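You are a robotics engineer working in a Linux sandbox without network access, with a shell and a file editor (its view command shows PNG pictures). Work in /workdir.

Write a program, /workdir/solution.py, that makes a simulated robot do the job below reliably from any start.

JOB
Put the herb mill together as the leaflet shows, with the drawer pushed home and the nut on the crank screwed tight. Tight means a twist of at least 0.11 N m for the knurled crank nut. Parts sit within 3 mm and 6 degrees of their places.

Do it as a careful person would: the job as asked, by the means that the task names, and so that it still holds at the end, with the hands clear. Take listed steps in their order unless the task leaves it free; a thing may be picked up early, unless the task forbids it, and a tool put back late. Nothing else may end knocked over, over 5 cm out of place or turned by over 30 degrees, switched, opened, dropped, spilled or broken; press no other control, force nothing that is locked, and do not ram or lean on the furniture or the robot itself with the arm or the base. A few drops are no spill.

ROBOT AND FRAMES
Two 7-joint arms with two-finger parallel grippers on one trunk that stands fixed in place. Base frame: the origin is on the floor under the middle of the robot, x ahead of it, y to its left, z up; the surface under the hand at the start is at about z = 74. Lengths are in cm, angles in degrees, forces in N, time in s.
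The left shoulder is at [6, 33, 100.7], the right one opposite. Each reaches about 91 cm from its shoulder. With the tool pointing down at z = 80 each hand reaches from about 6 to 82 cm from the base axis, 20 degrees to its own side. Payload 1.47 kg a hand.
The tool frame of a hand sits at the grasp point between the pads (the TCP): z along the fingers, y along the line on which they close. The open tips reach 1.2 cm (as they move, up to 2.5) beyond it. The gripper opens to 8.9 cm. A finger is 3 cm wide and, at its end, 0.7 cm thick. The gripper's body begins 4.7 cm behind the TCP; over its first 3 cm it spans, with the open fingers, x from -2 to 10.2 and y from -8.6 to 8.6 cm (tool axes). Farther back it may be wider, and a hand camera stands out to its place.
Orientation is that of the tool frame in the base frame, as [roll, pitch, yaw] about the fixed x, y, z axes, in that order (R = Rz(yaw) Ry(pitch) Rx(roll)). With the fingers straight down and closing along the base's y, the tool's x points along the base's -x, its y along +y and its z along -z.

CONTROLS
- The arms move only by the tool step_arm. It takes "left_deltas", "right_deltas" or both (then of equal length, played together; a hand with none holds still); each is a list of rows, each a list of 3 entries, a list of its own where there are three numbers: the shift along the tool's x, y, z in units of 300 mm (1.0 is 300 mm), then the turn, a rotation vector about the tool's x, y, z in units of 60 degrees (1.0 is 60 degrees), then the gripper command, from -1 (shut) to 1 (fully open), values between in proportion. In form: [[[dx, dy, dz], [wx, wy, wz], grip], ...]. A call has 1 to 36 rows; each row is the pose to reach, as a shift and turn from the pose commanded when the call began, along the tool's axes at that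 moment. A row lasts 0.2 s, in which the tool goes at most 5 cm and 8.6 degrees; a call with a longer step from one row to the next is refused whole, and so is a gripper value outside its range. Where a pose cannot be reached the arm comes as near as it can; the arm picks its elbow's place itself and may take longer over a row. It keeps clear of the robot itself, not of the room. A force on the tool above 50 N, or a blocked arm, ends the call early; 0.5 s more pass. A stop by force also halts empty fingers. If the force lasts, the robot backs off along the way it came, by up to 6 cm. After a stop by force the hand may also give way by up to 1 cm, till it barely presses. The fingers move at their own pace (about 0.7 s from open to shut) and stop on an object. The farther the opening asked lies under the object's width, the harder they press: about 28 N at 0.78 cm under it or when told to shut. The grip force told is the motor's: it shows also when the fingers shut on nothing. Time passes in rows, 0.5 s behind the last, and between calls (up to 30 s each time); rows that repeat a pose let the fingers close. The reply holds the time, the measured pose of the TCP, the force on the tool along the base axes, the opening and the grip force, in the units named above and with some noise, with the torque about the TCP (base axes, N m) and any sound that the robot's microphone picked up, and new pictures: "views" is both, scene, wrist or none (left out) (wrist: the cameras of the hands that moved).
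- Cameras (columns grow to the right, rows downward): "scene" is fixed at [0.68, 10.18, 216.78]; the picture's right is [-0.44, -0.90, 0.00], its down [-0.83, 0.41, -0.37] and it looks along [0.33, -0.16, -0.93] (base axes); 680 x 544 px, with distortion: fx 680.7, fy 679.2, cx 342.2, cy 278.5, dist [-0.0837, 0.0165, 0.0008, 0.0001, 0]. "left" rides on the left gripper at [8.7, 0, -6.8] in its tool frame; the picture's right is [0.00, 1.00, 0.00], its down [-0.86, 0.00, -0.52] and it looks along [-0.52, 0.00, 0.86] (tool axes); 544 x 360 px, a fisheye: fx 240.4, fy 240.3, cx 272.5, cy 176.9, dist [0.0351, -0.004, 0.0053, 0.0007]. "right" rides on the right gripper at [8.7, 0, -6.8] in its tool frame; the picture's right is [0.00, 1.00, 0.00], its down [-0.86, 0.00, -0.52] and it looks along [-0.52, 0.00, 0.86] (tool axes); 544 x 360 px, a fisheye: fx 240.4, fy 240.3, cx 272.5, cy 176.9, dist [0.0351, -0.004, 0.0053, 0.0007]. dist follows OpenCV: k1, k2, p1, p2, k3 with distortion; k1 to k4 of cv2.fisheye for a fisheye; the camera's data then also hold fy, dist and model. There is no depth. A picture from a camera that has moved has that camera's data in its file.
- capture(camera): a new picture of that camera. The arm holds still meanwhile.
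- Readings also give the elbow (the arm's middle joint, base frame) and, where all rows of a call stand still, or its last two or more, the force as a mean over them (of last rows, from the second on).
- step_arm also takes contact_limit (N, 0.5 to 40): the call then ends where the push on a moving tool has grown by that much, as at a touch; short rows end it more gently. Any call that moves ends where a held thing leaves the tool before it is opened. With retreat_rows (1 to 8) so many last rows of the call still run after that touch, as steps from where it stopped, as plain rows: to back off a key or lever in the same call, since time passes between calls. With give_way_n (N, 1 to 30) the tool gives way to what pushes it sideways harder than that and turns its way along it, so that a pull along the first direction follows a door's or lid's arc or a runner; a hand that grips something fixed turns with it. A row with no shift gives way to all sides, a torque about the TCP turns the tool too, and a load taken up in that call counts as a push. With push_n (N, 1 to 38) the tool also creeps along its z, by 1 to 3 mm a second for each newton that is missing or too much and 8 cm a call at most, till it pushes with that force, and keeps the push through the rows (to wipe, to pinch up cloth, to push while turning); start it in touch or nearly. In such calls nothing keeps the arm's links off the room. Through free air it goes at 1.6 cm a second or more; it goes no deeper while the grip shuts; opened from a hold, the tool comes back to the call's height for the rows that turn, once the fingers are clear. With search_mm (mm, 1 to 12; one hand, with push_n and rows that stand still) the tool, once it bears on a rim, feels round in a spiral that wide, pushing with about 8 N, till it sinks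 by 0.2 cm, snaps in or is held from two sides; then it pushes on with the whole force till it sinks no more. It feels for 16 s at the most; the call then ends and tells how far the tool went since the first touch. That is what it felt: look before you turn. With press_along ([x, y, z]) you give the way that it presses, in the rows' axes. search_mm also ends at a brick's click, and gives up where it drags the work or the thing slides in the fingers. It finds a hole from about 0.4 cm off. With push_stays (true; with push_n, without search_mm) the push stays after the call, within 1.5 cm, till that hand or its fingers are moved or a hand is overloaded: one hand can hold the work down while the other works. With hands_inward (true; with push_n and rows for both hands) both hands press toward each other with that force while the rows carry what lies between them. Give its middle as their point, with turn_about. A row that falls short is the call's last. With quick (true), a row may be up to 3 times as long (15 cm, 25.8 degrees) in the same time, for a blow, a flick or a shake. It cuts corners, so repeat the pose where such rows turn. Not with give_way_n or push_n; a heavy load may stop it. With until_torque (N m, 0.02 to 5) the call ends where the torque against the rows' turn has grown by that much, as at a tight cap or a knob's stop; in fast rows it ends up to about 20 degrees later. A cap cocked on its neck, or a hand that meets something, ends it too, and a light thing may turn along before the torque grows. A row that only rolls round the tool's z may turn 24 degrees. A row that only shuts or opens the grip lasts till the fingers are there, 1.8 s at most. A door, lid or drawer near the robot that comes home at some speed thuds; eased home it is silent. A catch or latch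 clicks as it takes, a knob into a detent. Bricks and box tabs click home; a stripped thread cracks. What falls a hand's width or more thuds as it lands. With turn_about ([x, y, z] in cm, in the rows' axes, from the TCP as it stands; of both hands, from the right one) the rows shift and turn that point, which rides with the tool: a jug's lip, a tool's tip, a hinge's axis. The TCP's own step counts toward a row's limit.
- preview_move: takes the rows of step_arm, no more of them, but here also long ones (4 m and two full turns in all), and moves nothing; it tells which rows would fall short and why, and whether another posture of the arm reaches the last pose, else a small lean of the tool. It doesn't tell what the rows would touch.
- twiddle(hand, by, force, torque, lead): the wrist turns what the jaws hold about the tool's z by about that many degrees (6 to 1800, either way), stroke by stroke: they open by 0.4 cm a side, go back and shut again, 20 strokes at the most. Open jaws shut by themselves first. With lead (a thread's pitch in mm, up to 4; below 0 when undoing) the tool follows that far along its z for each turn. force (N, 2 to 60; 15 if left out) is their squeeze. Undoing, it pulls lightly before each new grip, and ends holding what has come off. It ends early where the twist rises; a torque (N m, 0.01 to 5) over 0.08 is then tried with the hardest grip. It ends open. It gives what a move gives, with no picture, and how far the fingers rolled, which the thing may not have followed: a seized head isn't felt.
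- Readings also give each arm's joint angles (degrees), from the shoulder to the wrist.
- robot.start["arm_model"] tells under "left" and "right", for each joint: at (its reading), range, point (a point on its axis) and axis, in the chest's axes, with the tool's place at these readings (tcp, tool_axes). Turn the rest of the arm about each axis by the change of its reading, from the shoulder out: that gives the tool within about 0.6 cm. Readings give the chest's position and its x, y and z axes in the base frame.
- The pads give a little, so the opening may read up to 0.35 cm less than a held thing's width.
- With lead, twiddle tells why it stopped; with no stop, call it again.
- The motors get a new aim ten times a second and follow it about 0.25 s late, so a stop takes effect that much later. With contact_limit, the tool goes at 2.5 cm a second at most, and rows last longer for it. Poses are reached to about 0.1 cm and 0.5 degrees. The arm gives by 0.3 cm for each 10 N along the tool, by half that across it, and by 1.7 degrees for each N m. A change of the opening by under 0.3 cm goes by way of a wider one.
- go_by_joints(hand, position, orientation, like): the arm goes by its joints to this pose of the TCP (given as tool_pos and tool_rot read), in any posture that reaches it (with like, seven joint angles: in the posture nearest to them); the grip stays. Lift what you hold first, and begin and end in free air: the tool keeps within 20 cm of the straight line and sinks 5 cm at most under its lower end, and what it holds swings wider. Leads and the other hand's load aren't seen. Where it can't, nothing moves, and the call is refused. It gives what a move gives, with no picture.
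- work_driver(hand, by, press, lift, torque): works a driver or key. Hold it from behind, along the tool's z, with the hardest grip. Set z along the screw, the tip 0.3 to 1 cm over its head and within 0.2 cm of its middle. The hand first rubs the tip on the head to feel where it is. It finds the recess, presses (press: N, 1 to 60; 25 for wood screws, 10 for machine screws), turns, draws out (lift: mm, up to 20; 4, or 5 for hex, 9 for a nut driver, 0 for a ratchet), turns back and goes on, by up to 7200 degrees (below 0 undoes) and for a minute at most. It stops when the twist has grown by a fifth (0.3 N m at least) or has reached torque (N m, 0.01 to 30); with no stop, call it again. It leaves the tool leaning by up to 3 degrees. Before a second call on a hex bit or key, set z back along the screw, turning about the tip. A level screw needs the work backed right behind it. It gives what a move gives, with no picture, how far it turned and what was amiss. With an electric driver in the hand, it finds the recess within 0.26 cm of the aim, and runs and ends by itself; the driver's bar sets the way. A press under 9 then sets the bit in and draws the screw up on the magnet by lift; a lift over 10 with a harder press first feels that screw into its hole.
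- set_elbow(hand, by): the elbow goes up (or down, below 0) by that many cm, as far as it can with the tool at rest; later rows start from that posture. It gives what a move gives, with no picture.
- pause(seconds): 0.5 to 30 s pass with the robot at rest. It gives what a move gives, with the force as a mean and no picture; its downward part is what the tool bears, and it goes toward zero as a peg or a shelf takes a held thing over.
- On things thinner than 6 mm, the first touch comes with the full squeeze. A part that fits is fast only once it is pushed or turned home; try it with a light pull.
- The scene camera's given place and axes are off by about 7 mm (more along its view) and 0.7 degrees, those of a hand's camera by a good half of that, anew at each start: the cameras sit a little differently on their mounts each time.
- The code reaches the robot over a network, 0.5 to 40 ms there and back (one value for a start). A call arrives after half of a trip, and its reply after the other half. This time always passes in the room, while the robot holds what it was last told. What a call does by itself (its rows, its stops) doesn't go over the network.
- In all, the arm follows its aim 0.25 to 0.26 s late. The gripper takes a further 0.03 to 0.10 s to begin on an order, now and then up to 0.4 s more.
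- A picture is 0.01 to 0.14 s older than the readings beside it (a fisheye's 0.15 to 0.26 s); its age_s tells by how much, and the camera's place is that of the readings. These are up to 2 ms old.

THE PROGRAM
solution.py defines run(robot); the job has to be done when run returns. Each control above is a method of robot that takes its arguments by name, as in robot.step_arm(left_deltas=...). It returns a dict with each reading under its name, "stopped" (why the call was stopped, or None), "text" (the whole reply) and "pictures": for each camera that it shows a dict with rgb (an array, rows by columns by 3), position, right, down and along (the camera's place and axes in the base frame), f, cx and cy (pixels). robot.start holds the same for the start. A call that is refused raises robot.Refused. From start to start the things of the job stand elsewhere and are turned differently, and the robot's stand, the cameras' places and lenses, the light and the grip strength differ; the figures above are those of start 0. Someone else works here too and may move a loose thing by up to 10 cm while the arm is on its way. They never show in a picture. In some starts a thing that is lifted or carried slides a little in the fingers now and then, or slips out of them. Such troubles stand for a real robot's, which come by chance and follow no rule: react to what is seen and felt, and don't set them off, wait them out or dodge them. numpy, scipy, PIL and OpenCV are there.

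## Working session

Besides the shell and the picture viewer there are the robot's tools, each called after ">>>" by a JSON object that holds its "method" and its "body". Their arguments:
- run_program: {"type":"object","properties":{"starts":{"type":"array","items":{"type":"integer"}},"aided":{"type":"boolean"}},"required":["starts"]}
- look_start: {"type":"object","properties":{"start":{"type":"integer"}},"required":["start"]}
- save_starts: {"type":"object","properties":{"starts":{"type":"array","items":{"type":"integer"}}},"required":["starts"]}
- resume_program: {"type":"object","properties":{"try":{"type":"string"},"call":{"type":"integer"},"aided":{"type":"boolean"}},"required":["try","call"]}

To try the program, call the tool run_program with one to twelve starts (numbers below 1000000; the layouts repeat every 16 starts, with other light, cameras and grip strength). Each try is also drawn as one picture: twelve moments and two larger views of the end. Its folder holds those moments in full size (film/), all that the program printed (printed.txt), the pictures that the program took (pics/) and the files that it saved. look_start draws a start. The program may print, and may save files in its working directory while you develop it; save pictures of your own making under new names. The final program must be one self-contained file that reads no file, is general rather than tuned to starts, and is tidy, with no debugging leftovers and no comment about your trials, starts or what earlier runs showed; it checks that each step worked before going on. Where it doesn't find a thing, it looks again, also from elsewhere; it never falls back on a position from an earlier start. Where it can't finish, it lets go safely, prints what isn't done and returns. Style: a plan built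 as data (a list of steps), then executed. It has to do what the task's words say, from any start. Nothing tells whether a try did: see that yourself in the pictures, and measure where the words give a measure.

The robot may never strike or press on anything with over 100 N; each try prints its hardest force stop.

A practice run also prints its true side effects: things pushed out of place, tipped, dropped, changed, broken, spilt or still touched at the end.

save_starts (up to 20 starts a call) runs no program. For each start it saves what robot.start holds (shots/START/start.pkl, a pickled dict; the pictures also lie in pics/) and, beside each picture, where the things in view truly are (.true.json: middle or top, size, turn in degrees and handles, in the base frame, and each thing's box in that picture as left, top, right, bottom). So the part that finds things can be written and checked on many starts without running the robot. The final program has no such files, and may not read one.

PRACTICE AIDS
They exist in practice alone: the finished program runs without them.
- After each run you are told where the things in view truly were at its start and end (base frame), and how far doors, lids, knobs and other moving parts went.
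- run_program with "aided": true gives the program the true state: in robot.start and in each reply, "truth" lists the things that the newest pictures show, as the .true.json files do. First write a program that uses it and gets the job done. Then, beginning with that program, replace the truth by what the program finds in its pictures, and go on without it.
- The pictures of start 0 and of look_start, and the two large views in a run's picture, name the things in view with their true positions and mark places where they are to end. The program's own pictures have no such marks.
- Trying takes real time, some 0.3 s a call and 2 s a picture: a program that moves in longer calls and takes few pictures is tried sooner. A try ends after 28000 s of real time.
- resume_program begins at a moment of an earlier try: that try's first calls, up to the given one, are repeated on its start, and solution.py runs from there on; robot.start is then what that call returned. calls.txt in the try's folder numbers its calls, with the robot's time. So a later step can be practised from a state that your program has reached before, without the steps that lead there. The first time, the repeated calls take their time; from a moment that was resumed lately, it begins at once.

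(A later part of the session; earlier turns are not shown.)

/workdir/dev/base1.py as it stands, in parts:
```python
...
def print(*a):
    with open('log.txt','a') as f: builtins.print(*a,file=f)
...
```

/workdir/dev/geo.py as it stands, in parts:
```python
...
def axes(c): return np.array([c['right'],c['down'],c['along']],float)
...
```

```bash
cd /workdir && cat dev/kin.py dev/lay.py dev/mont.py dev/m7.py dev/lg.sh; python3 dev/lay.py
```

```text
import numpy as np
from scipy.spatial.transform import Rotation as Rot
class Kin:
    def __init__(s,m,chest=(0,0,100.7)):
        s.at=np.array(m['at']); s.rng=np.array(m['range']); s.pt=np.array(m['point'])+chest
        s.ax=np.array(m['axis']); s.ax/=np.linalg.norm(s.ax,axis=1,keepdims=True)
        s.tcp=np.array(m['tcp'])+chest; s.R=np.array(m['tool_axes']).T
    def fk(s,q):
        R=np.eye(3); t=np.zeros(3); P=[];A=[]
        for i in range(7):
            P.append(R@s.pt[i]+t); A.append(R@s.ax[i])
            Q=Rot.from_rotvec(s.ax[i]*np.radians(q[i]-s.at[i])).as_matrix()
            t=R@(s.pt[i]-Q@s.pt[i])+t; R=R@Q
        return R@s.tcp+t,R@s.R,np.array(P),np.array(A)
import json,glob,pickle,numpy as np
SH={'left':np.array([6,33.]),'right':np.array([6,-33.])}
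def layout(s):
    T={}
    for f in glob.glob(f'/workdir/shots/{s}/pics/*.true.json'):
        for t in json.load(open(f))['things']: T[t['name']]=t
    return T
if __name__=='__main__':
  for s in range(16):
    T=layout(s); out=f'{s:2d} '
    for n,k in (('herb mill body','B'),('powder drawer','D'),('ring burr','R'),('burr spindle','S'),('brass hopper','H'),('hopper cover','C'),('mill crank','K'),('knurled crank nut','N')):
        t=T.get(n)
        if not t: out+=f'{k}:?  '; continue
        c=np.array(t['centre'][:2]); out+=f"{k}({c[0]:.0f},{c[1]:.0f},{t['yaw']:.0f}{'/t%d'%t['tilt'] if t['tilt'] else ''}|L{np.linalg.norm(c-SH['left']):.0f} R{np.linalg.norm(c-SH['right']):.0f}) "
    print(out)
import sys,pickle,cv2,numpy as np
def mont(ims,cols,out):
    h=max(i.shape[0] for i in ims); w=max(i.shape[1] for i in ims)
    rows=(len(ims)+cols-1)//cols
    M=np.zeros((rows*h,cols*w,3),np.uint8)
    for k,i in enumerate(ims): M[k//cols*h:k//cols*h+i.shape[0],k%cols*w:k%cols*w+i.shape[1]]=i
    cv2.imwrite(out,M[...,::-1])
def crop(im,c,r,s):
    return cv2.resize(cv2.getRectSubPix(im,(2*r+1,2*r+1),(float(c[0]),float(c[1]))),None,fx=s,fy=s,interpolation=cv2.INTER_CUBIC)
import pickle,cv2,numpy as np,geo,glob,sys
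from mont import mont
ims=[]
for s in eval(sys.argv[1]):
    f=glob.glob(f'../runs/00[89]_start{s}/shots.pkl')[-1]; S=pickle.load(open(f,'rb'))
    X,Y=np.meshgrid(np.arange(105,20,-.2),np.arange(80,-70,-.2),indexing='ij'); P=np.stack([X,Y,X*0+74],-1)
    out=np.zeros(X.shape+(3,),np.uint8); best=np.full(X.shape,1e9)
    for c in S[1:5]:
        u=geo.project(c,P).astype(np.float32); d=np.abs(Y-c['position'][1])+100*((u[...,1]>225)&(abs(abs(u[...,0]-272)-125)<70))+200*((u[...,1]>320)|(u[...,1]<0))
        im=cv2.remap(c['rgb'],u[...,0],u[...,1],cv2.INTER_LINEAR); k=d<best; out[k]=im[k]; best[k]=d[k]
    t=S[-1]['truth'].get('mill leaflet'); print(s,t and (t['centre'],t['size'],t['yaw'],t['tilt'],t['foot_top_z']))
    for y in range(-60,81,20): cv2.putText(out,str(y),(int((80-y)/.2)-8,420),0,.4,(0,255,0))
    for x in range(30,101,10): cv2.putText(out,str(x),(0,int((105-x)/.2)+4),0,.4,(0,255,0))
    cv2.putText(out,f'#{s}',(30,25),0,.8,(255,0,0),2); ims.append(out)
mont(ims,2,'/tmp/a.png')
sed -E "s/the force on the tool changed by as much as was asked/F/; s/ e=\[[^]]*\]//; s/stopped in row/row/; s/ \((left|right) hand\)//; s/ gf=[0-9.]+//; s/ rot=\[-?1[78][0-9.]+, / rot=[/" $1
 0 B(58,-2,71|L63 R61) D(62,30,-90|L56 R84) R(37,8,-85|L39 R51) S(67,14,-90|L64 R77) H(57,-16,-14|L71 R54) C(46,-18,97|L65 R42) K(40,-39,28|L80 R35) N(57,-33,138|L83 R51) 
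 1 B(70,-1,-131|L72 R71) D(65,31,-89|L59 R87) R(76,27,-9/t16|L71 R93) S(70,16,-89|L66 R80) H(54,-15,-85|L68 R51) C(78,-32,82|L97 R72) K(77,-21,91|L89 R72) N(72,-45,132|L103 R67) 
 2 B(60,0,82|L64 R64) D(53,38,-84|L47 R85) R(70,20,121|L66 R84) S(59,23,-84|L54 R77) H(63,-32,-40|L86 R57) C(69,-15,143|L79 R66) K(48,6,95|L50 R57) N(37,-31,-117|L71 R31) 
 3 B(58,-1,-86|L63 R61) D(68,31,-72|L62 R89) R(44,8,-7|L45 R56) S(68,20,-102|L63 R81) H(46,-4,35|L54 R49) C(53,-39,-113|L86 R48) K(73,3,97|L73 R76) N(51,-14,-33|L65 R49) 
 4 B(59,-4,-68|L64 R60) D(72,2,-180|L73 R75) R(43,-13,-1|L59 R42) S(68,21,-65|L63 R82) H(65,-19,62|L79 R61) C(43,-28,77|L71 R37) K(39,-49,32|L89 R37) N(66,-48,-65|L101 R62) 
 5 B(61,15,-101|L58 R73) D(70,51,-93|L66 R105) R(74,9,103|L73 R80) S(73,35,-93|L67 R96) H(68,-15,-77|L79 R65) C(72,0,-5|L73 R74) K(44,-1,-5|L51 R50) N(71,-29,-85|L90 R65) 
 6 B(54,-3,51|L60 R56) D(59,34,-92|L53 R85) R(71,22,-69/t17|L66 R85) S(64,18,-92|L59 R77) H(68,5,71|L68 R73) C(63,-29,179|L84 R57) K(44,-30,-47|L73 R38) N(62,-37,74|L90 R56) 
 7 B(73,17,-11|L69 R84) D(66,54,164|L63 R105) R(54,16,104|L51 R69) S(66,37,-107|L60 R92) H(67,-19,-33|L80 R63) C(79,4,15|L78 R81) K(61,-1,-107|L65 R64) N(73,-10,174|L80 R71) 
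 8 B(43,10,-112|L43 R57) D(64,50,-88|L60 R101) R(60,18,-35|L56 R74) S(69,34,-88|L63 R92) H(66,6,-76|L66 R71) C(57,-26,-46|L78 R51) K(41,-10,-119|L56 R42) N(74,-7,-76|L79 R73) 
 9 B(66,-7,-58|L72 R65) D(58,32,-152|L52 R83) R(48,-6,21|L57 R50) S(64,18,-75|L60 R77) H(46,-52,-20|L94 R44) C(67,-39,-98|L94 R61) K(61,-24,140|L79 R56) N(43,-27,20|L70 R38) 
10 B(58,16,-4|L55 R72) D(61,49,148|L57 R98) R(60,34,-68|L54 R87) S(68,34,-88|L62 R91) H(62,3,2|L64 R66) C(66,-8,25|L72 R65) K(47,-34,157|L79 R41) N(36,-19,-151|L60 R33) 
11 B(67,-8,-110|L74 R66) D(56,31,-135|L51 R82) R(49,9,0/t18|L49 R60) S(63,17,-82|L59 R76) H(40,-22,-85|L64 R36) C(63,-38,-6|L91 R57) K(36,-31,7|L71 R30) N(56,-37,-126|L86 R50) 
12 B(45,-0,-58|L51 R51) D(61,34,-155|L55 R87) R(75,13,1|L72 R83) S(63,18,-90|L59 R77) H(41,-16,-106|L60 R39) C(67,-51,-153|L104 R63) K(65,-20,167|L79 R60) N(74,-40,-44|L100 R69) 
13 B(71,14,-151|L68 R80) D(65,54,-105|L63 R105) R(64,33,-42/t7|L58 R88) S(74,38,-88|L68 R98) H(82,-18,-78|L91 R78) C(67,-18,-152|L80 R63) K(52,13,23|L50 R65) N(52,-9,-27|L63 R52) 
14 B(71,15,68|L67 R81) D(51,19,10|L47 R69) R(80,29,-150|L74 R97) S(69,33,-90|L63 R91) H(60,-12,-50|L70 R58) C(77,-23,166/t6|L90 R71) K(55,6,-24|L56 R63) N(57,-25,-148|L77 R51) 
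15 B(55,20,-165|L51 R72) D(60,54,70|L58 R102) R(69,15,-72|L65 R79) S(61,40,-100|L56 R92) H(40,-20,153|L63 R36) C(67,-24,-12|L84 R62) K(58,-19,-36|L73 R53) N(60,6,-132|L61 R67) 
```

```bash
cd /workdir/dev && cat m6.py m4.py; python3 m7.py "[0,1,13,14]" && echo ok
```

```text
from fit0 import *; from mont import mont,crop
import fit0
def body(d=None): return [Box(6.6,6.6,(0,1.2)),Box(5.17,5.17,(1.2,7)),Box(5.45,5.45,(7,9.0),24),Lathe([(.55,9.0)])]
A=pickle.load(open(f'../runs/006_start3/shots.pkl','rb')); cal=pickle.load(open('cal3.pkl','rb'))
ims=[]
# fingers
keep=fit0.fingers; fit0.fingers=lambda w:[]
def fing(w,d): return [Box(d[0],tuple(sorted((s*(w/2+d[1]),s*(w/2+d[2])))),(-2.2+tip(w),tip(w)+d[3])) for s in (1,-1)]
for hand in ('left','right'):
    S=[s for s in A if s['cam']==hand and s['width']>8.8 and s['tag'].split()[-1] not in('side','side2','under')][5:14]
    b=lambda x,s:(cam(s,cal[hand][:6],True),fing(s['width'],x),s['tool'][0],s['tool'][1])
    x=fit(S,b,[1.55,0,.7,0],(4,3,2),prior=[.2]*4); print(hand,x)
    c,m,p,R=b(x,S[3]); ims.append(overlay(c,m[:1],p,R,gamma=.5))
fit0.fingers=keep
# crank
B=pickle.load(open(f'../runs/007_start8/shots.pkl','rb')); t=B[0]['truth']['herb mill body']
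def crank(d):
    h=d[0]; g=d[1]
    return [Box((-h,h),(g,h),(0,d[2]),5),Box((-h,h),(-h,-g),(0,d[2]),5),Box((-h,-g),g,(0,d[2]),5),Box((g,h),g,(0,d[2]),5),Box((h,d[3]),d[4],(0,d[5])),Lathe([(d[7],d[5]),(1.2,d[8]),(1.2,d[9]),(d[10],3.8)],at=(d[6],0,0))]
S=[s for s in B if s['cam']=='right' and s['tag'] in('mill crank','top','hopper cover placed','hopper cover over')]
tc=B[20]['truth']['mill crank']
def b(x,s):
    s=s.copy()
    if s.get('k'): return cam(s,x[:6],True),crank(x[14:]),x[10:13],Rz(x[13])
    return cam(s,x[:6],True),body(),x[6:9],Rz(x[9])
S2=S+[dict(s,k=1) for s in S if s['tag']=='mill crank']
D=[1.1,.47,.7,8.0,.6,.4,7.3,1.0,1.0,3.3,.8]
x=np.r_[np.zeros(6),t['centre'][:2],74,t['yaw'],np.array([*tc['centre'][:2],74])-Rz(tc['yaw'])[:,0]*3.7,tc['yaw'],D]
x=fit(S2,b,x,(12,8,5,3),prior=[.5]*6+[.1,.1,.05,.5]*2+[.001]*len(D)); x=fit(S2,b,x,(4,3,2,2),prior=[.5]*6+[.1,.1,.05,.5]*2+[.1]*len(D))
print(x[:6],x[6:10],x[10:14],tc,x[14:],D,sep='\n')
ims+=[overlay(*b(x,s)) for s in S2[-3:-1]]
mR=x[:6]
c=cam(B[19],mR,True); o=np.array([42.55,10.3,81.0]); d=o-c['position']; d[2]=0; d/=np.linalg.norm(d)
ims.append(rectify(c,o+[0,0,10],np.cross(d,[0,0,1]),np.array([0,0,1.]),(-2,2),(-.5,3.5),.01))
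# left: drawer at the mouth
S=[s for s in B if s['cam']=='left' and s['tag'] in('ring burr over','ring burr placed','burr spindle placed','brass hopper placed','burr spindle over','powder drawer placed','drawer free')]
b=lambda x,s:(cam(s,x[:6],True),body(),x[6:9],Rz(x[9]))
y=fit(S,b,np.r_[np.zeros(6),x[6:10]],(14,10,6,4,3,2),prior=[.5]*6+[.01,.01,.01,.1]); print(y)
R=Rz(y[9])
for i in (2,3): ims.append(rectify(cam(B[i],y[:6],True),y[6:9]-R[:,1]*5.2,R[:,0],R[:,2],(-4,4),(1,9),.02))
x3=cal['left']; R=Rz(x3[9]); c=[s for s in A if s['tag']=='herb mill body' and s['cam']=='left']
x=pickle.load(open('cal2.pkl','rb'))['004_start12','left',True]; S=pickle.load(open(f'../runs/004_start12/shots.pkl','rb'))
x=fit(S[7:14],b,x[:10],(5,3,2,2),prior=[.5]*6+[1,1,.02,1]); R=Rz(x[9]); print(x)
ims.append(rectify(cam(S[12],x[:6],True),x[6:9]-R[:,1]*5.2,R[:,0],R[:,2],(-4,4),(0,8),.02,.5))
mont(ims,4,'/tmp/a.png')
from fit0 import *; from mont import mont
import sys
A=pickle.load(open(f'../runs/006_start3/shots.pkl','rb')); cal=pickle.load(open('cal3.pkl','rb'))
YAX=np.array([[1,0,0],[0,0,-1],[0,1,0.]])  # lathe z -> -y
M={
'ring burr':(lambda d:[Lathe([(2.25,0),(2.25,2.2)],[(d[0],0),(d[1],2.2)]),Box((2.2,2.85),d[2],(0,d[3]),4),Box((-2.85,-2.2),d[2],(0,d[3]),4)],[1.6,1.7,.35,.55]),
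'brass hopper':(lambda d:[Lathe([(d[0],0),(d[0],d[1]),(2.95,d[2]),(2.95,5.6)],[(d[3],0),(d[3],d[4]),(d[5],d[4]+.01),(d[5],d[6]),(d[7],d[6]+.01),(d[8],d[2]),(d[8],5.6)])],[2.65,1.7,2.8,2.35,1.0,1.9,1.4,2.3,2.7]),
'knurled crank nut':(lambda d:[Lathe([(d[0],0),(d[0],d[1]),(1.4,d[1]+.01),(1.4,d[2]),(d[3],1.8)])],[.9,.3,1.6,1.25]),
'hopper cover':(lambda d:[Lathe([(d[0],0),(d[0],d[1]),(2.95,d[1]+.01),(2.95,d[2]),(d[3],d[4]),(d[3],2.4)],[(d[5],0),(d[5],2.4)])],[2.6,.5,.85,1.25,1.2,.65]),
'burr spindle':(lambda d:[Lathe([(.48,0),(.48,2),(1.45,2.01),(1.45,2.2),(.7,4.1),(.6,4.11),(.6,d[0])]),Box(d[1],d[1],(d[0],d[2]),4),Lathe([(d[3],d[2]),(d[3],12.9)])],[10.8,.43,11.7,.38]),
'powder drawer':(lambda d:[Box(3.6,(d[0],d[1]),(0,4.4)),Box((-2.8,-d[3]),(d[1],6.1),(d[4],d[2])),Box((d[3],2.8),(d[1],6.1),(d[4],d[2])),Box(d[3],(d[5],6.1),(d[4],d[2])),Lathe([(d[6],-d[0]),(d[6],d[7]),(d[8],d[7]+.01),(d[8],6.1)],at=(0,0,d[9]),R=YAX)],[-3.6,-2.9,3.8,2.4,0.1,5.7,.45,4.6,.9,2.2]),
}
ims=[]
for n,(mk,D) in M.items():
    S=[s for s in A if s['tag'] in (n,n+' open')]; t=S[0]['truth'][n]
    b=lambda x,s:(cam(s,cal[s['cam']][:6],True),mk(x[4:]),np.r_[x[:3]],Rz(x[3]))
    x=np.r_[t['centre'][:2],t['foot_top_z'][0],t['yaw'],D]
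    x=fit(S,b,x,(4,3,2,2),prior=[.2,.2,.1,1]+[0.1]*len(D))
    print(n,x[:4],t['centre'],t['yaw'],t['foot_top_z'][0],'\n   ',x[4:],D)
    ims+=[overlay(*b(x,s),size=330) for s in (S[0],S[3],S[4])]
ims=[ims[3*j+i] for i in range(3) for j in range(6)]
mont([cv2.resize(i,(280,280),interpolation=cv2.INTER_AREA) for i in ims],6,'/tmp/a.png')
0 ([88.4, -24.8, 87.3], [42.0, 19.3, 26.5], -84.0, 0, [74.0, 100.5])
1 ([92.1, -24.4, 87.3], [42.0, 19.3, 26.5], -90.0, 0, [74.0, 100.5])
13 ([99.1, 3.4, 87.3], [42.0, 19.3, 26.5], -92.0, 0, [74.0, 100.5])
14 ([94.0, -10.8, 87.3], [42.0, 19.3, 26.5], -93.0, 0, [74.0, 100.5])
ok
```

View /workdir/start0/pics/000_scene.png

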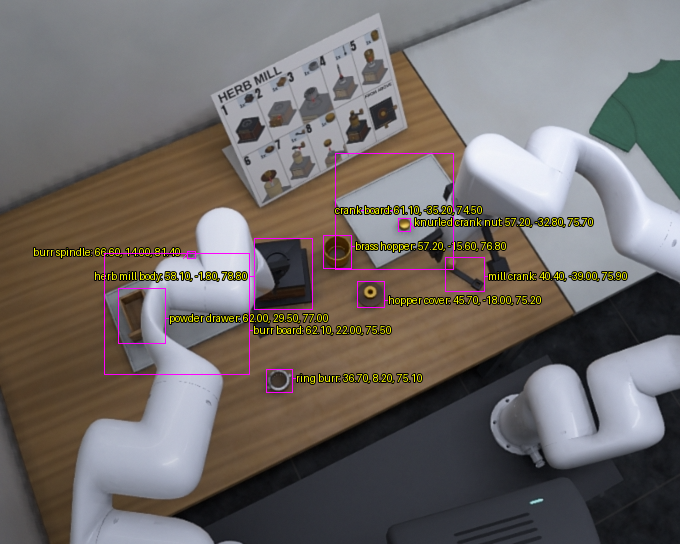

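View /tmp/a.png

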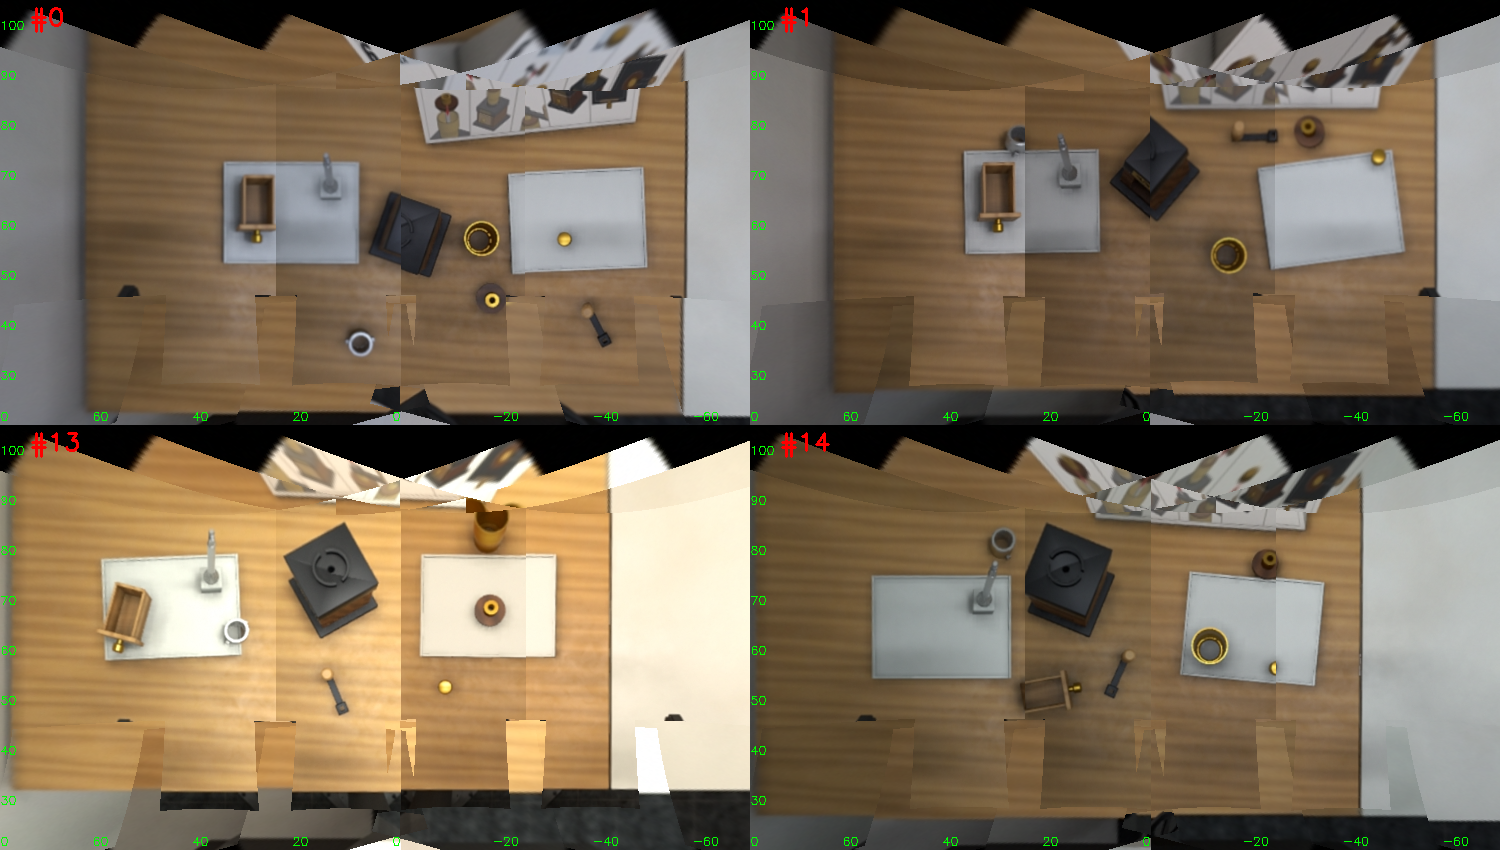

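```bash
cd /workdir && cat dev/exp7.py; for s in 8 24 40 56; do echo == $s; head -3 runs/012_start$s/log.txt | cut -c1-200; grep -E "twiddle|left F|block" runs/012_start$s/log.txt | sh -c 'cat' | cut -c1-420 | tail -14; done
```

```text
def run(robot):
    b=Bot(robot) if robot.start.get('time',0)<100 and 'left_tool_pos' in robot.start else None
    print('wall',time.strftime('%H:%M:%S'))
    if b: survey(b)
    else: nut(robot)
    print('wall',time.strftime('%H:%M:%S'))
def survey(b):
    T=b.truth
    PARK={'left':([28,38,104],down(-40)),'right':([28,-38,104],down(40))}
    for h in SH: b.move(h,*PARK[h])
    b.shot('scene','parked')
    for h,sg in (('left',1),('right',-1)):
        for y in (38,12):
            p,R=b.aim(h,[54,sg*y,74],38,0,31); b.move(h,p,R,hold=1); b.shot(h,'survey')
        b.move(h,*PARK[h])
    b.save()
    C=np.array(T[BODY]['centre']); C[2]=74; Y=T[BODY]['yaw']; RB=Rz(Y)
    if C[0]>65:
        h='right' if C[1]<5 else 'left'; a0=azim(h,C)*.5; a=a0+wrap(Y-a0,45); corner=abs(wrap(a-Y,90))>20; tl=24; R=down(a,tl); w=6
        d=(7.7-w/2 if corner else 5.45); print('push',h,a,corner)
        p=C+uv(a)*(d+.7)+[0,0,9]-R@[-1.47,0,0.0]
        b.travel(h,p+[0,0,6],R,w=w,zs=96); b.say(h,'over'); b.shot(h,'over edge'); b.tr(BODY)
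        b.move(h,p,step=.5,contact_limit=4); b.say(h,'down')
        for i in range(2):
            b.by(h,-uv(a0)*3.5,step=.6); b.say(h,'drag'); b.shot(h,'drag'); b.tr(BODY)
        b.by(h,uv(a0)*1.5); b.say(h,'back'); b.by(h,[0,0,6]); b.shot(h,'dragged'); b.tr(BODY); b.save()
    elif C[0]>57.5:
        h='left' if C[1]>-1.5 else 'right'; P=np.array([50,0,100.]); R=down(azim(h,P)+30)
        if C[1]<-3: R=down(azim(h,P),15)
        rng=np.random.default_rng(int(C[1]*10)+500)
        def rec(tag):
            mp,mR=b.pose(h); print(tag,b.cmd[h][0]-P,'err',mp-b.cmd[h][0],np.degrees(Rot.from_matrix(mR@b.cmd[h][1].T).as_rotvec()),b.last[h+'_joint angles'])
        for k in range(3):
            b.move(h,P+[*rng.uniform(-8,8,2),3],R); b.move(h,P+[0,0,3]); b.move(h,P); rec('arrive')
            b.note(b.r.pause(seconds=1)); rec('pause')
            for i in range(5): b.by(h,[0,0,-.4],step=.3,**({'contact_limit':4} if k==1 else {})); rec('down')
            for i in range(8): b.by(h,[[.05,0,0],[0,.05,0],[.05,.05,-.1]][k]); rec('side')
            for i in range(8): b.by(h,[[-.05,0,0],[0,-.05,0],[-.05,-.05,-.1]][k]); rec('back')
def nut(robot):
    rep=robot.pause(seconds=.5); robot.start=rep
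    b=Bot(robot); T=b.truth; h='right'; b.shot('scene'); b.shot(h)
    C=np.array([42.6,10.3,74]); Y=-112; RB=Rz(Y)
    def foot(n): t=T[n]; return np.array([*t['centre'][:2],t['foot_top_z'][0]]),Rz(t['yaw'])
    def pick(h,n,local,dyaw,w,tilt=0,zs=92,fixed=None):
        for k in range(3):
            o,R=foot(n); yaw=T[n]['yaw']+dyaw if fixed is None else fixed; Q=down(yaw,tilt); p=o+R@np.array(local)-Q[:,2]*tip(w-2.5)
            b.travel(h,p+[0,0,5],Q,w=w,zs=zs if k==0 else 0); b.shot(h,n+' hover')
            if np.linalg.norm(foot(n)[0]-o)<.3: break
        b.move(h,p,step=1.5,hold=1); b.settle(h)
        b.move(h,w=0); b.say(h,'shut '+n); mp,mR=b.pose(h)
        v=mR.T@(o-mp); v[1]=-(mR.T@R@np.array(local))[1]
        return -R.T@mR@v,R.T@mR
    b.move(h,push_n=15,hold=10); b.say(h,'push crank'); b.move(h,w=3.5); b.by(h,[0,0,6]); b.shot(h,'crank'); b.tr(CRANK,SPINDLE)
    g=pick(h,NUT,[0,0,0.55],0,5,tilt=15,zs=102,fixed=azim(h,T[NUT]['centre']))
    b.travel(h,np.array([40,-14,74.2])+Rz(T[NUT]['yaw'])@g[0],b.cmd[h][1],zs=82); b.by(h,[0,0,-.5],step=.2,contact_limit=3); b.move(h,w=5); b.by(h,[0,0,5]); b.shot(h,'staged'); b.tr(NUT)
    h='left'; R=RB@down(90)
    p=C+RB@[0,-16.7,3.4+2.5]; b.travel(h,p,RB@down(-90),w=.3,zs=92); b.say(h,'behind knob')
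    for i in range(3):
        b.move(h,C+RB@[0,-8.5,5.9],step=0.4,contact_limit=7); b.say(h,'home'); print(RB.T@(b.pose(h)[0]-C)); b.shot(h,'home'); b.tr(DRAWER,BODY)
    b.by(h,RB@[0,-1.5,0]); b.travel(h,[32,36,104],down(-60),zs=100)
    h='right'
    g=pick(h,NUT,[0,0,0.5],0,5,zs=0,fixed=100)
    o=np.array([*T[SPINDLE]['centre'][:2],74+18.6]); p=o+Rz(T[NUT]['yaw'])@g[0]
    b.travel(h,p+[0,0,2],b.cmd[h][1],zs=101); b.settle(h); b.shot(h,'nut over'); b.tr(NUT,SPINDLE)
    b.move(h,p,step=.2,contact_limit=3); b.say(h,'down'); print('left',b.pose(h)[0]-p); b.shot(h,'nut down'); b.tr(NUT,CRANK,SPINDLE); b.save()
    for i in range(3):
        b.move(h,R=Rz(-60)@b.cmd[h][1],push_n=3); b.say(h,'roll'); b.shot(h,'roll'); b.tr(NUT,CRANK,SPINDLE)
    for i in range(3):
        rep=b.note(b.r.twiddle(hand=h,by=360 if i<2 else 1080,force=15,torque=0.15,lead=1.25)); b.say(h,'twiddle'); b.shot(h,'tw'); b.tr(NUT,CRANK,SPINDLE)
    b.cmd[h]=b.pose(h); b.by(h,[0,0,6],w=8); b.shot(h,'end'); b.tr(NUT,CRANK,SPINDLE,COVER,HOPPER,RING,DRAWER)
    b.save()
== 8
wall 20:48:15
variant 0
shut powder drawer: t=19.3 p=[62.66 49.62 78.49] e=[ 0.16 -0.04  0.01] rot=[-179.9, 0.1, -178.0] F=[0.4, -0.4, -0.9] T=[0.0, -0.02, -0.02] w=5.59 gf=27.1 []
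   left F [0.6, 0.1, 0.7] j7 38.9
   left F [0.3, 0.9, -0.8] j7 122.2
   left F [0.8, -0.2, -0.2] j7 122.1
twiddle: t=232.7 p=[42.64 10.22 96.57] e=[ 0.2   0.31 -0.02] rot=[-180.0, -0.8, -69.8] F=[0.3, 0.1, -0.3] T=[0.0, 0.02, 0.0] w=4.14 gf=0.0 ['fingers rolled: 720.0', 'strokes: 5']
   left F [0.0, 0.5, 0.0] j7 121.7
twiddle: t=302.8 p=[42.63 10.39 96.33] e=[ 0.19  0.48 -0.26] rot=[-179.5, -0.8, -109.3] F=[-0.6, -0.2, -0.2] T=[0.02, 0.0, 0.0] w=4.14 gf=0.0 ['fingers rolled: 1120.0', 'strokes: 7']
   left F [0.2, -0.3, 0.3] j7 160.0
block near: t=308.0 p=[37.63 29.37 96.75] e=[ 0.17 -0.1   0.29] rot=[-179.0, 70.1, 106.4] F=[-0.3, 1.5, 0.3] T=[-0.01, 0.0, 0.01] w=0.0 gf=21.0 []
block: t=313.3 p=[40.64 17.81 94.89] e=[ 0.07 -0.07  0.43] rot=[-179.4, 70.1, 106.0] F=[0.2, 0.1, -0.1] T=[-0.02, -0.01, -0.01] w=0.0 gf=21.0 []
twiddle: t=372.1 p=[42.47 10.34 96.22] e=[ 0.03  0.43 -0.37] rot=[-179.8, -0.8, -87.9] F=[0.3, 0.3, 0.1] T=[-0.01, 0.04, 0.01] w=4.14 gf=0.1 ['fingers rolled: 698.0', 'strokes: 6', 'stopped: the twist at the wrist rose to the torque asked for']
   left F [-0.2, 0.2, -0.4] j7 139.2
== 24
wall 20:48:14
variant 1
shut powder drawer: t=21.3 p=[62.55 49.65 78.46] e=[ 0.05 -0.01 -0.02] rot=[-179.8, 0.0, -178.1] F=[0.1, -1.4, 0.2] T=[0.03, 0.04, 0.0] w=5.59 gf=27.3 []
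block near: t=219.1 p=[37.39 29.58 96.55] e=[-0.07  0.11  0.09] rot=[-179.7, 69.9, 105.5] F=[-0.3, 0.2, 0.1] T=[0.03, 0.03, 0.0] w=0.0 gf=21.6 []
block: t=224.4 p=[40.57 17.98 94.51] e=[0.   0.1  0.05] rot=[-179.8, 69.9, 105.4] F=[0.0, 0.0, -0.4] T=[-0.04, -0.02, 0.0] w=0.0 gf=21.2 []
twiddle: t=264.7 p=[42.65 10.29 96.51] e=[-0.03  0.16 -0.14] rot=[-179.7, 0.6, -80.4] F=[-0.2, -0.1, -0.3] T=[-0.03, 0.01, -0.01] w=4.2 gf=0.0 ['fingers rolled: 720.0', 'strokes: 5']
   left F [0.2, -1.0, 0.1] j7 130.7
twiddle: t=325.0 p=[42.58 10.42 96.31] e=[-0.1   0.29 -0.34] rot=[-179.4, 0.4, -110.8] F=[0.4, -0.4, -0.6] T=[0.01, 0.02, 0.0] w=4.2 gf=0.1 ['fingers rolled: 930.0', 'strokes: 6']
   left F [0.8, -1.2, -0.3] j7 161.4
twiddle: t=390.7 p=[42.49 10.34 96.22] e=[-0.19  0.21 -0.43] rot=[179.5, -0.6, 50.7] F=[0.1, -0.2, 1.0] T=[0.03, -0.02, 0.0] w=4.2 gf=0.1 ['fingers rolled: 714.0', 'strokes: 7', 'stopped: the twist at the wrist rose to the torque asked for']
   left F [0.2, 0.5, 0.0] j7 4.8
== 40
wall 20:48:16
variant 2
shut powder drawer: t=19.3 p=[62.54 49.66 78.52] e=[0.04 0.   0.04] rot=[-180.0, 0.0, -178.1] F=[0.6, -1.2, 0.7] T=[0.0, 0.03, -0.03] w=5.61 gf=27.6 []
block near: t=180.5 p=[37.38 29.32 96.51] e=[-0.08 -0.15  0.05] rot=[179.2, 70.0, 104.0] F=[0.2, -0.3, -0.3] T=[-0.02, -0.01, -0.03] w=0.0 gf=20.4 []
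block: t=185.8 p=[40.37 17.68 94.5 ] e=[-0.2  -0.2   0.04] rot=[179.2, 70.0, 104.0] F=[0.8, -0.8, -0.5] T=[0.01, -0.01, -0.03] w=0.0 gf=21.1 []
   left F [1.0, 0.3, -0.4] j7 33.7
   left F [-0.4, 1.3, 0.3] j7 116.8
   left F [0.4, 0.7, -0.7] j7 116.7
   left F [0.2, 0.3, -0.5] j7 117.1
   left F [-0.3, 0.1, -0.5] j7 117.1
   left F [1.0, 0.6, -0.2] j7 116.9
   left F [-1.0, -0.7, -0.1] j7 117.0
   left F [1.0, -0.7, -0.5] j7 114.2
twiddle: t=300.4 p=[42.6  10.4  95.73] e=[-0.07  0.06 -0.05] rot=[180.0, 0.0, -80.1] F=[-0.7, 0.5, 0.4] T=[0.01, 0.01, 0.01] w=4.21 gf=0.1 ['fingers rolled: 8.0', 'strokes: 2', 'stopped: the twist at the wrist rose to the torque asked for']
   left F [-0.7, -0.8, 0.2] j7 126.8
== 56
wall 20:48:17
variant 3
shut powder drawer: t=19.4 p=[62.46 49.72 78.53] e=[-0.04  0.06  0.05] rot=[180.0, 0.0, -177.8] F=[-0.1, 0.5, -0.1] T=[-0.01, 0.02, -0.01] w=5.59 gf=21.6 []
block near: t=183.2 p=[37.11 29.71 96.2 ] e=[-0.35  0.24 -0.26] rot=[179.8, 69.7, 105.0] F=[-0.2, -0.5, 0.2] T=[-0.01, -0.03, -0.02] w=0.01 gf=16.0 []
block: t=188.6 p=[40.32 18.15 94.25] e=[-0.25  0.27 -0.21] rot=[-179.6, 70.1, 105.5] F=[0.6, 0.4, 0.3] T=[-0.04, 0.01, -0.03] w=0.01 gf=16.1 []
   left F [-0.3, 0.2, 0.6] j7 37.5
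   left F [-0.7, 0.8, 0.0] j7 120.0
   left F [0.8, 0.0, -0.4] j7 119.9
twiddle: t=244.4 p=[42.43 10.46 96.54] e=[-0.34 -0.06 -0.03] rot=[-179.4, -0.4, -69.8] F=[-0.6, 0.2, -0.8] T=[0.0, 0.01, 0.02] w=4.15 gf=0.1 ['fingers rolled: 720.0', 'strokes: 5']
   left F [0.6, 0.1, -0.1] j7 121.5
twiddle: t=313.6 p=[42.28 10.42 96.22] e=[-0.49 -0.1  -0.35] rot=[-178.6, -0.3, -110.2] F=[1.0, 0.6, -0.4] T=[0.02, -0.01, 0.02] w=4.19 gf=0.2 ['fingers rolled: 1120.0', 'strokes: 7']
   left F [0.9, -0.7, 0.2] j7 161.8
twiddle: t=357.5 p=[42.29 10.47 96.09] e=[-0.48 -0.05 -0.48] rot=[178.3, 0.9, 69.5] F=[0.5, 0.6, -0.1] T=[0.01, 0.02, -0.01] w=4.19 gf=0.0 ['fingers rolled: 360.0', 'strokes: 5', 'stopped: the twist at the wrist rose to the torque asked for']
   left F [0.2, -0.5, -0.9] j7 -12.0
```

```bash
cd /workdir && python3 -c "
import pickle,numpy as np
for s in range(16):
    S=pickle.load(open(f'shots/{s}/start.pkl','rb'))
    print(s,S['left_tool_pos'],S['left_joint angles'],S['right_tool_pos'],S['right_joint angles'],S['left_tool_rot'],S['right_tool_rot'])
print(S.keys()); print(S['arm_model']['left']['range'],S['arm_model']['right']['range'])
print({k:v for k,v in S['pictures']['left'].items() if k!='rgb'})
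"; grep -h "\[.*\] \[" runs/009_start*/log.txt | head -20 | cut -c1-250
```

```text
0 [45.66, 7.61, 103.64] [27.9, -1.6, 4.7, 107.2, 0.1, 74.3, -147.4] [36.01, -29.03, 110.95] [74.6, -50.5, -38.1, 121.3, -29.0, 100.7, -137.9] [180.0, 0.0, 180.0] [179.9, 0.1, -179.9]
1 [43.97, 14.44, 105.71] [82.2, -17.8, -48.6, 113.5, -13.5, 78.8, -142.3] [34.56, -61.1, 112.24] [-42.3, -14.1, -1.9, 106.2, -0.5, 87.9, 135.9] [180.0, 0.0, 180.0] [180.0, 0.0, -180.0]
2 [41.56, 20.36, 103.67] [38.3, -20.6, -15.9, 125.1, -5.7, 74.8, -155.1] [42.17, -19.08, 108.49] [81.8, -28.8, -46.5, 114.6, -20.5, 86.3, -139.6] [180.0, 0.0, 180.0] [-180.0, 0.0, 180.0]
3 [41.1, 21.25, 105.61] [37.5, -22.1, -15.7, 123.3, -6.0, 78.2, -155.8] [41.87, -19.7, 105.03] [81.2, -31.2, -47.7, 121.2, -22.8, 81.7, -138.6] [-180.0, 0.0, -179.9] [-180.0, 0.1, -180.0]
4 [39.04, 2.78, 109.52] [42.6, -5.8, -0.2, 102.3, 0.0, 83.5, -137.6] [45.85, -41.37, 104.45] [-60.2, -19.5, 41.5, 118.4, 13.1, 76.7, 156.6] [180.0, 0.0, 180.0] [180.0, 0.0, 180.0]
5 [36.25, 14.77, 109.08] [61.4, -26.7, -23.1, 119.7, -10.2, 85.2, -138.6] [43.4, -16.08, 103.56] [82.9, -22.3, -49.9, 119.0, -17.3, 76.4, -140.6] [-180.0, 0.0, 180.0] [180.0, 0.0, 180.0]
6 [37.45, 11.47, 108.68] [52.2, -19.5, -14.6, 116.2, -4.9, 82.7, -140.9] [35.94, -15.58, 111.05] [60.9, -27.5, -22.5, 117.1, -10.2, 88.6, -139.1] [180.0, 0.0, -180.0] [-180.0, 0.0, -180.0]
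7 [40.02, 23.19, 110.89] [60.8, -29.3, -32.6, 115.9, -15.3, 89.5, -148.1] [43.59, -15.6, 104.67] [86.2, -22.5, -51.7, 116.6, -17.9, 78.3, -139.5] [180.0, 0.0, -179.9] [180.0, 0.1, 180.0]
8 [44.05, 29.84, 105.31] [67.6, -32.3, -48.7, 120.6, -23.9, 82.7, -153.0] [45.54, -8.29, 101.74] [27.8, -2.3, 4.1, 111.2, 0.2, 71.1, -148.2] [-180.0, 0.0, -179.9] [180.0, 0.0, -180.0]
9 [46.27, -0.94, 108.4] [25.7, 10.3, 16.4, 85.5, -2.9, 84.6, -137.8] [41.75, -43.4, 111.31] [-71.7, -28.9, 40.7, 112.1, 18.4, 90.6, 145.5] [-180.0, 0.0, 180.0] [-180.0, 0.0, -179.9]
10 [41.72, 20.07, 107.19] [85.3, -33.9, -48.8, 117.8, -24.9, 86.4, -136.5] [45.05, -10.68, 103.51] [30.1, -5.7, -0.3, 112.0, 0.0, 73.7, -150.2] [180.0, 0.1, -180.0] [-180.0, 0.0, -180.0]
11 [38.48, 7.37, 111.95] [33.4, -11.7, 4.2, 104.3, 0.9, 87.4, -142.5] [37.34, -27.34, 111.75] [75.7, -45.6, -39.1, 118.0, -27.1, 99.3, -138.7] [-180.0, 0.0, 180.0] [180.0, 0.0, -180.0]
12 [43.0, 17.1, 106.86] [39.4, -15.3, -13.9, 115.6, -3.7, 79.3, -153.4] [43.69, -25.81, 107.68] [90.0, -43.1, -54.3, 115.2, -33.7, 92.9, -137.4] [-180.0, 0.0, -180.0] [-180.0, 0.0, 180.0]
13 [37.2, 27.54, 110.01] [32.6, -32.4, -15.9, 123.3, -8.5, 88.1, -160.6] [43.79, -15.01, 106.4] [86.3, -20.9, -51.2, 113.1, -16.4, 80.6, -140.2] [-180.0, 0.0, 180.0] [180.0, 0.1, -180.0]
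14 [34.43, 18.65, 110.42] [62.6, -34.6, -24.6, 122.0, -13.6, 90.0, -138.0] [43.84, -14.84, 103.2] [84.6, -19.7, -51.3, 117.9, -15.8, 75.2, -140.9] [-180.0, 0.0, 180.0] [-180.0, 0.0, 180.0]
15 [40.07, 23.15, 105.13] [67.9, -33.7, -39.4, 125.7, -20.8, 82.1, -143.5] [36.68, -13.74, 111.2] [55.5, -23.2, -17.9, 114.6, -7.0, 87.6, -140.8] [-180.0, 0.0, 180.0] [-180.0, 0.1, -180.0]
dict_keys(['stopped', 'text', 'time', 'left_tool_pos', 'left_tool_rot', 'left_ft_force', 'left_ft_torque', 'left_grip_width', 'left_gripper_force', 'left_joint angles', 'left_elbow', 'right_tool_pos', 'right_tool_rot', 'right_ft_force', 'right_ft_torque', 'right_grip_width', 'right_gripper_force', 'right_joint angles', 'right_elbow', 'chest position', 'chest axes', 'pictures', 'arm_model'])
[[-175.0, 175.0], [-116.0, 118.0], [-175.0, 175.0], [-3.0, 181.0], [-175.0, 175.0], [-95.0, 178.0], [-175.0, 175.0]] [[-175.0, 175.0], [-116.0, 118.0], [-175.0, 175.0], [-3.0, 181.0], [-175.0, 175.0], [-95.0, 178.0], [-175.0, 175.0]]
{'position': array([ 31.36,  23.03, 111.86]), 'right': array([-6.e-04,  1.e+00,  4.e-04]), 'down': array([8.556e-01, 3.000e-04, 5.175e-01]), 'along': array([ 5.175e-01,  7.000e-04, -8.556e-01]), 'f': 240.4, 'cx': 272.5, 'cy': 176.9, 'fy': 240.3, 'dist': array([ 0.0351, -0.004 ,  0.0053,  0.0007]), 'model': 'fisheye', 'age_s': 0.185}
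arrive [0. 0. 0.] err [-0.18 -0.09 -0.08] [-0.18  0.08 -0.07] [46.8, 14.4, -11.3, 93.8, 2.8, 72.2, -31.8]
pause [0. 0. 0.] err [-0.17 -0.1  -0.07] [-0.09  0.04 -0.07] [46.8, 14.4, -11.3, 93.8, 2.8, 72.2, -31.8]
down [ 0.   0.  -0.4] err [-0.12  0.02  0.07] [-0.13 -0.05 -0.07] [46.8, 14.7, -11.2, 93.8, 2.9, 71.8, -31.8]
down [ 0.   0.  -0.8] err [ 0.   -0.07 -0.02] [-0.18  0.08 -0.07] [46.6, 15.0, -11.2, 94.3, 2.9, 71.2, -31.9]
down [ 0.   0.  -1.2] err [-0.01 -0.06  0.01] [-0.18  0.08 -0.07] [46.6, 15.0, -11.2, 94.8, 2.9, 70.6, -31.9]
down [ 0.   0.  -1.6] err [ 0.01 -0.04  0.04] [-0.13 -0.05 -0.07] [46.6, 15.1, -11.1, 95.3, 3.0, 69.9, -32.0]
down [ 0.  0. -2.] err [ 0.01 -0.04 -0.03] [-0.18  0.08 -0.07] [46.5, 15.3, -11.1, 95.9, 3.0, 69.3, -32.0]
side [ 0.05  0.   -2.  ] err [-0.03 -0.03  0.  ] [-0.09  0.04 -0.07] [46.5, 15.3, -11.1, 95.9, 3.0, 69.3, -32.0]
side [ 0.1  0.  -2. ] err [ 0.02 -0.1  -0.02] [-0.09  0.04 -0.07] [46.4, 15.4, -11.1, 95.7, 3.0, 69.3, -32.1]
side [ 0.15  0.   -2.  ] err [ 0.05 -0.04  0.  ] [-0.13 -0.05 -0.07] [46.4, 15.6, -11.1, 95.4, 3.0, 69.4, -32.1]
side [ 0.2  0.  -2. ] err [ 0.07 -0.11 -0.02] [-0.09  0.04 -0.07] [46.3, 15.6, -11.1, 95.3, 3.1, 69.4, -32.2]
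side [ 0.25  0.   -2.  ] err [ 0.02 -0.1  -0.01] [-0.09  0.04 -0.07] [46.3, 15.6, -11.1, 95.3, 3.1, 69.4, -32.2]
side [ 0.3  0.  -2. ] err [ 0.    0.02 -0.03] [-0.18  0.08 -0.07] [46.3, 15.8, -11.1, 95.1, 3.1, 69.5, -32.2]
side [ 0.35  0.   -2.  ] err [ 0.07 -0.03 -0.02] [-0.09  0.04 -0.07] [46.2, 15.9, -11.1, 95.0, 3.1, 69.5, -32.3]
side [ 0.4  0.  -2. ] err [ 0.1  -0.09 -0.03] [-0.09  0.04 -0.07] [46.2, 16.0, -11.1, 94.8, 3.1, 69.5, -32.4]
back [ 0.35  0.   -2.  ] err [ 0.05 -0.04 -0.02] [-0.13 -0.05 -0.07] [46.2, 15.9, -11.1, 95.0, 3.1, 69.5, -32.3]
back [ 0.3  0.  -2. ] err [ 0.01  0.01 -0.01] [-0.13 -0.05 -0.07] [46.3, 15.8, -11.0, 95.1, 3.1, 69.5, -32.2]
back [ 0.25  0.   -2.  ] err [ 0.07  0.   -0.01] [-0.09  0.04 -0.07] [46.3, 15.8, -11.0, 95.1, 3.1, 69.5, -32.2]
back [ 0.2  0.  -2. ] err [-0.02 -0.04  0.08] [-0.13 -0.05 -0.07] [46.4, 15.5, -11.0, 95.4, 3.0, 69.5, -32.1]
back [ 0.15  0.   -2.  ] err [ 0.05 -0.06  0.03] [-0.09  0.04 -0.07] [46.3, 15.5, -11.0, 95.4, 3.0, 69.5, -32.1]
```

```bash
cd /workdir && python3 - <<'E'
import pickle,numpy as np,sys
sys.path.insert(0,'dev')
import geo
from scipy.spatial.transform import Rotation as Rot
np.set_printoptions(precision=3,suppress=True,linewidth=170)
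for f in ('runs/012_start8','runs/012_start40','runs/006_start3'):
    S=pickle.load(open(f+'/shots.pkl','rb'))
    for h in ('left','right'):
        M=[]
        for c in S:
            if c['cam']!=h: continue
            p,R=c['tool']; A=geo.axes(c)
            M.append(np.r_[R.T@(c['position']-p),np.degrees(Rot.from_matrix((A@R)@np.array([[0,1,0],[-0.8558,0,-0.5173],[-0.5173,0,0.8558]]).T).as_rotvec())])
        M=np.array(M); print(f,h,len(M),np.median(M,0),M.std(0),np.abs(M-np.median(M,0)).max(0))
E
grep -rh "out of reach\|commanded" runs/*/calls.txt runs/*/log.txt runs/*/printed.txt 2>/dev/null | cut -c1-330 | sort | uniq | head -8; grep -h -A1 "^block:" runs/012*/log.txt | grep "^\[" ; ls runs/012_start8; head -5 runs/012_start8/calls.txt | cut -c1-200
```

```text
runs/012_start8 left 25 [ 8.622 -0.006 -6.765 -0.005  0.049 -0.032] [0.077 0.041 0.037 0.042 0.04  0.045] [0.14  0.087 0.114 0.085 0.082 0.109]
runs/012_start8 right 24 [ 8.668 -0.013 -6.73  -0.026  0.065 -0.062] [0.032 0.019 0.012 0.048 0.042 0.035] [0.079 0.047 0.026 0.106 0.116 0.066]
runs/012_start40 left 25 [ 8.699 -0.009 -6.75  -0.006  0.034 -0.064] [0.057 0.078 0.032 0.034 0.028 0.041] [0.125 0.133 0.087 0.071 0.065 0.1  ]
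runs/012_start40 right 27 [ 8.63   0.009 -6.72  -0.005  0.042 -0.065] [0.032 0.024 0.014 0.038 0.038 0.033] [0.063 0.055 0.03  0.076 0.083 0.08 ]
runs/006_start3 left 39 [ 8.679  0.056 -6.741  0.003  0.062 -0.088] [0.068 0.064 0.022 0.046 0.058 0.063] [0.141 0.156 0.058 0.119 0.122 0.153]
runs/006_start3 right 39 [ 8.663  0.004 -6.733 -0.009  0.059 -0.07 ] [0.041 0.027 0.027 0.044 0.047 0.036] [0.083 0.05  0.052 0.092 0.113 0.073]
   !! ['left hand out of reach, approached as far as the arm can: row 1 (row 1: joint 1, 7 at its end (1 is at the shoulder); short by 0.5 cm and 1.0 degrees)']
   !! ['left hand out of reach, approached as far as the arm can: row 1 (row 1: joint 1, 7 at its end (1 is at the shoulder); short by 0.5 cm and 2.0 degrees)']
   !! ['left hand out of reach, approached as far as the arm can: row 1 (row 1: joint 1, 7 at its end (1 is at the shoulder); short by 0.6 cm and 1.0 degrees)']
   !! ['left hand out of reach, approached as far as the arm can: row 1 (row 1: joint 1, 7 at its end (1 is at the shoulder); short by 0.6 cm and 2.0 degrees)']
   !! ['left hand out of reach, approached as far as the arm can: row 1 (row 1: joint 1, 7 at its end (1 is at the shoulder); short by 0.7 cm and 0.0 degrees)']
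   !! ['left hand out of reach, approached as far as the arm can: row 1 (row 1: joint 1, 7 at its end (1 is at the shoulder); short by 0.7 cm and 1.0 degrees)']
   !! ['left hand out of reach, approached as far as the arm can: row 1 (row 1: joint 1, 7 at its end (1 is at the shoulder); short by 0.7 cm and 2.0 degrees)']
   !! ['left hand out of reach, approached as far as the arm can: row 1 (row 1: joint 1, 7 at its end (1 is at the shoulder); short by 0.8 cm and 1.0 degrees)']
[121.9, 22.6, -134.5, 156.8, 87.6, 86.6, 39.7] [5.03, 24.11, 129.31]
[24.4, -18.9, -32.0, 157.8, 77.0, 61.5, 42.3] [2.27, 37.82, 129.95]
[24.0, -18.6, -32.7, 157.9, 76.6, 62.1, 42.1] [2.27, 37.78, 129.87]
[23.0, -19.2, -30.8, 157.5, 77.1, 61.8, 43.5] [1.89, 37.59, 130.24]
calls.txt
film
film.png
log.txt
pics
printed.txt
shots.pkl
solution.py
times.txt
1 4.2 s step_arm
2 8.3 s step_arm
3 8.3 s capture
4 15.3 s step_arm
5 15.3 s capture
```

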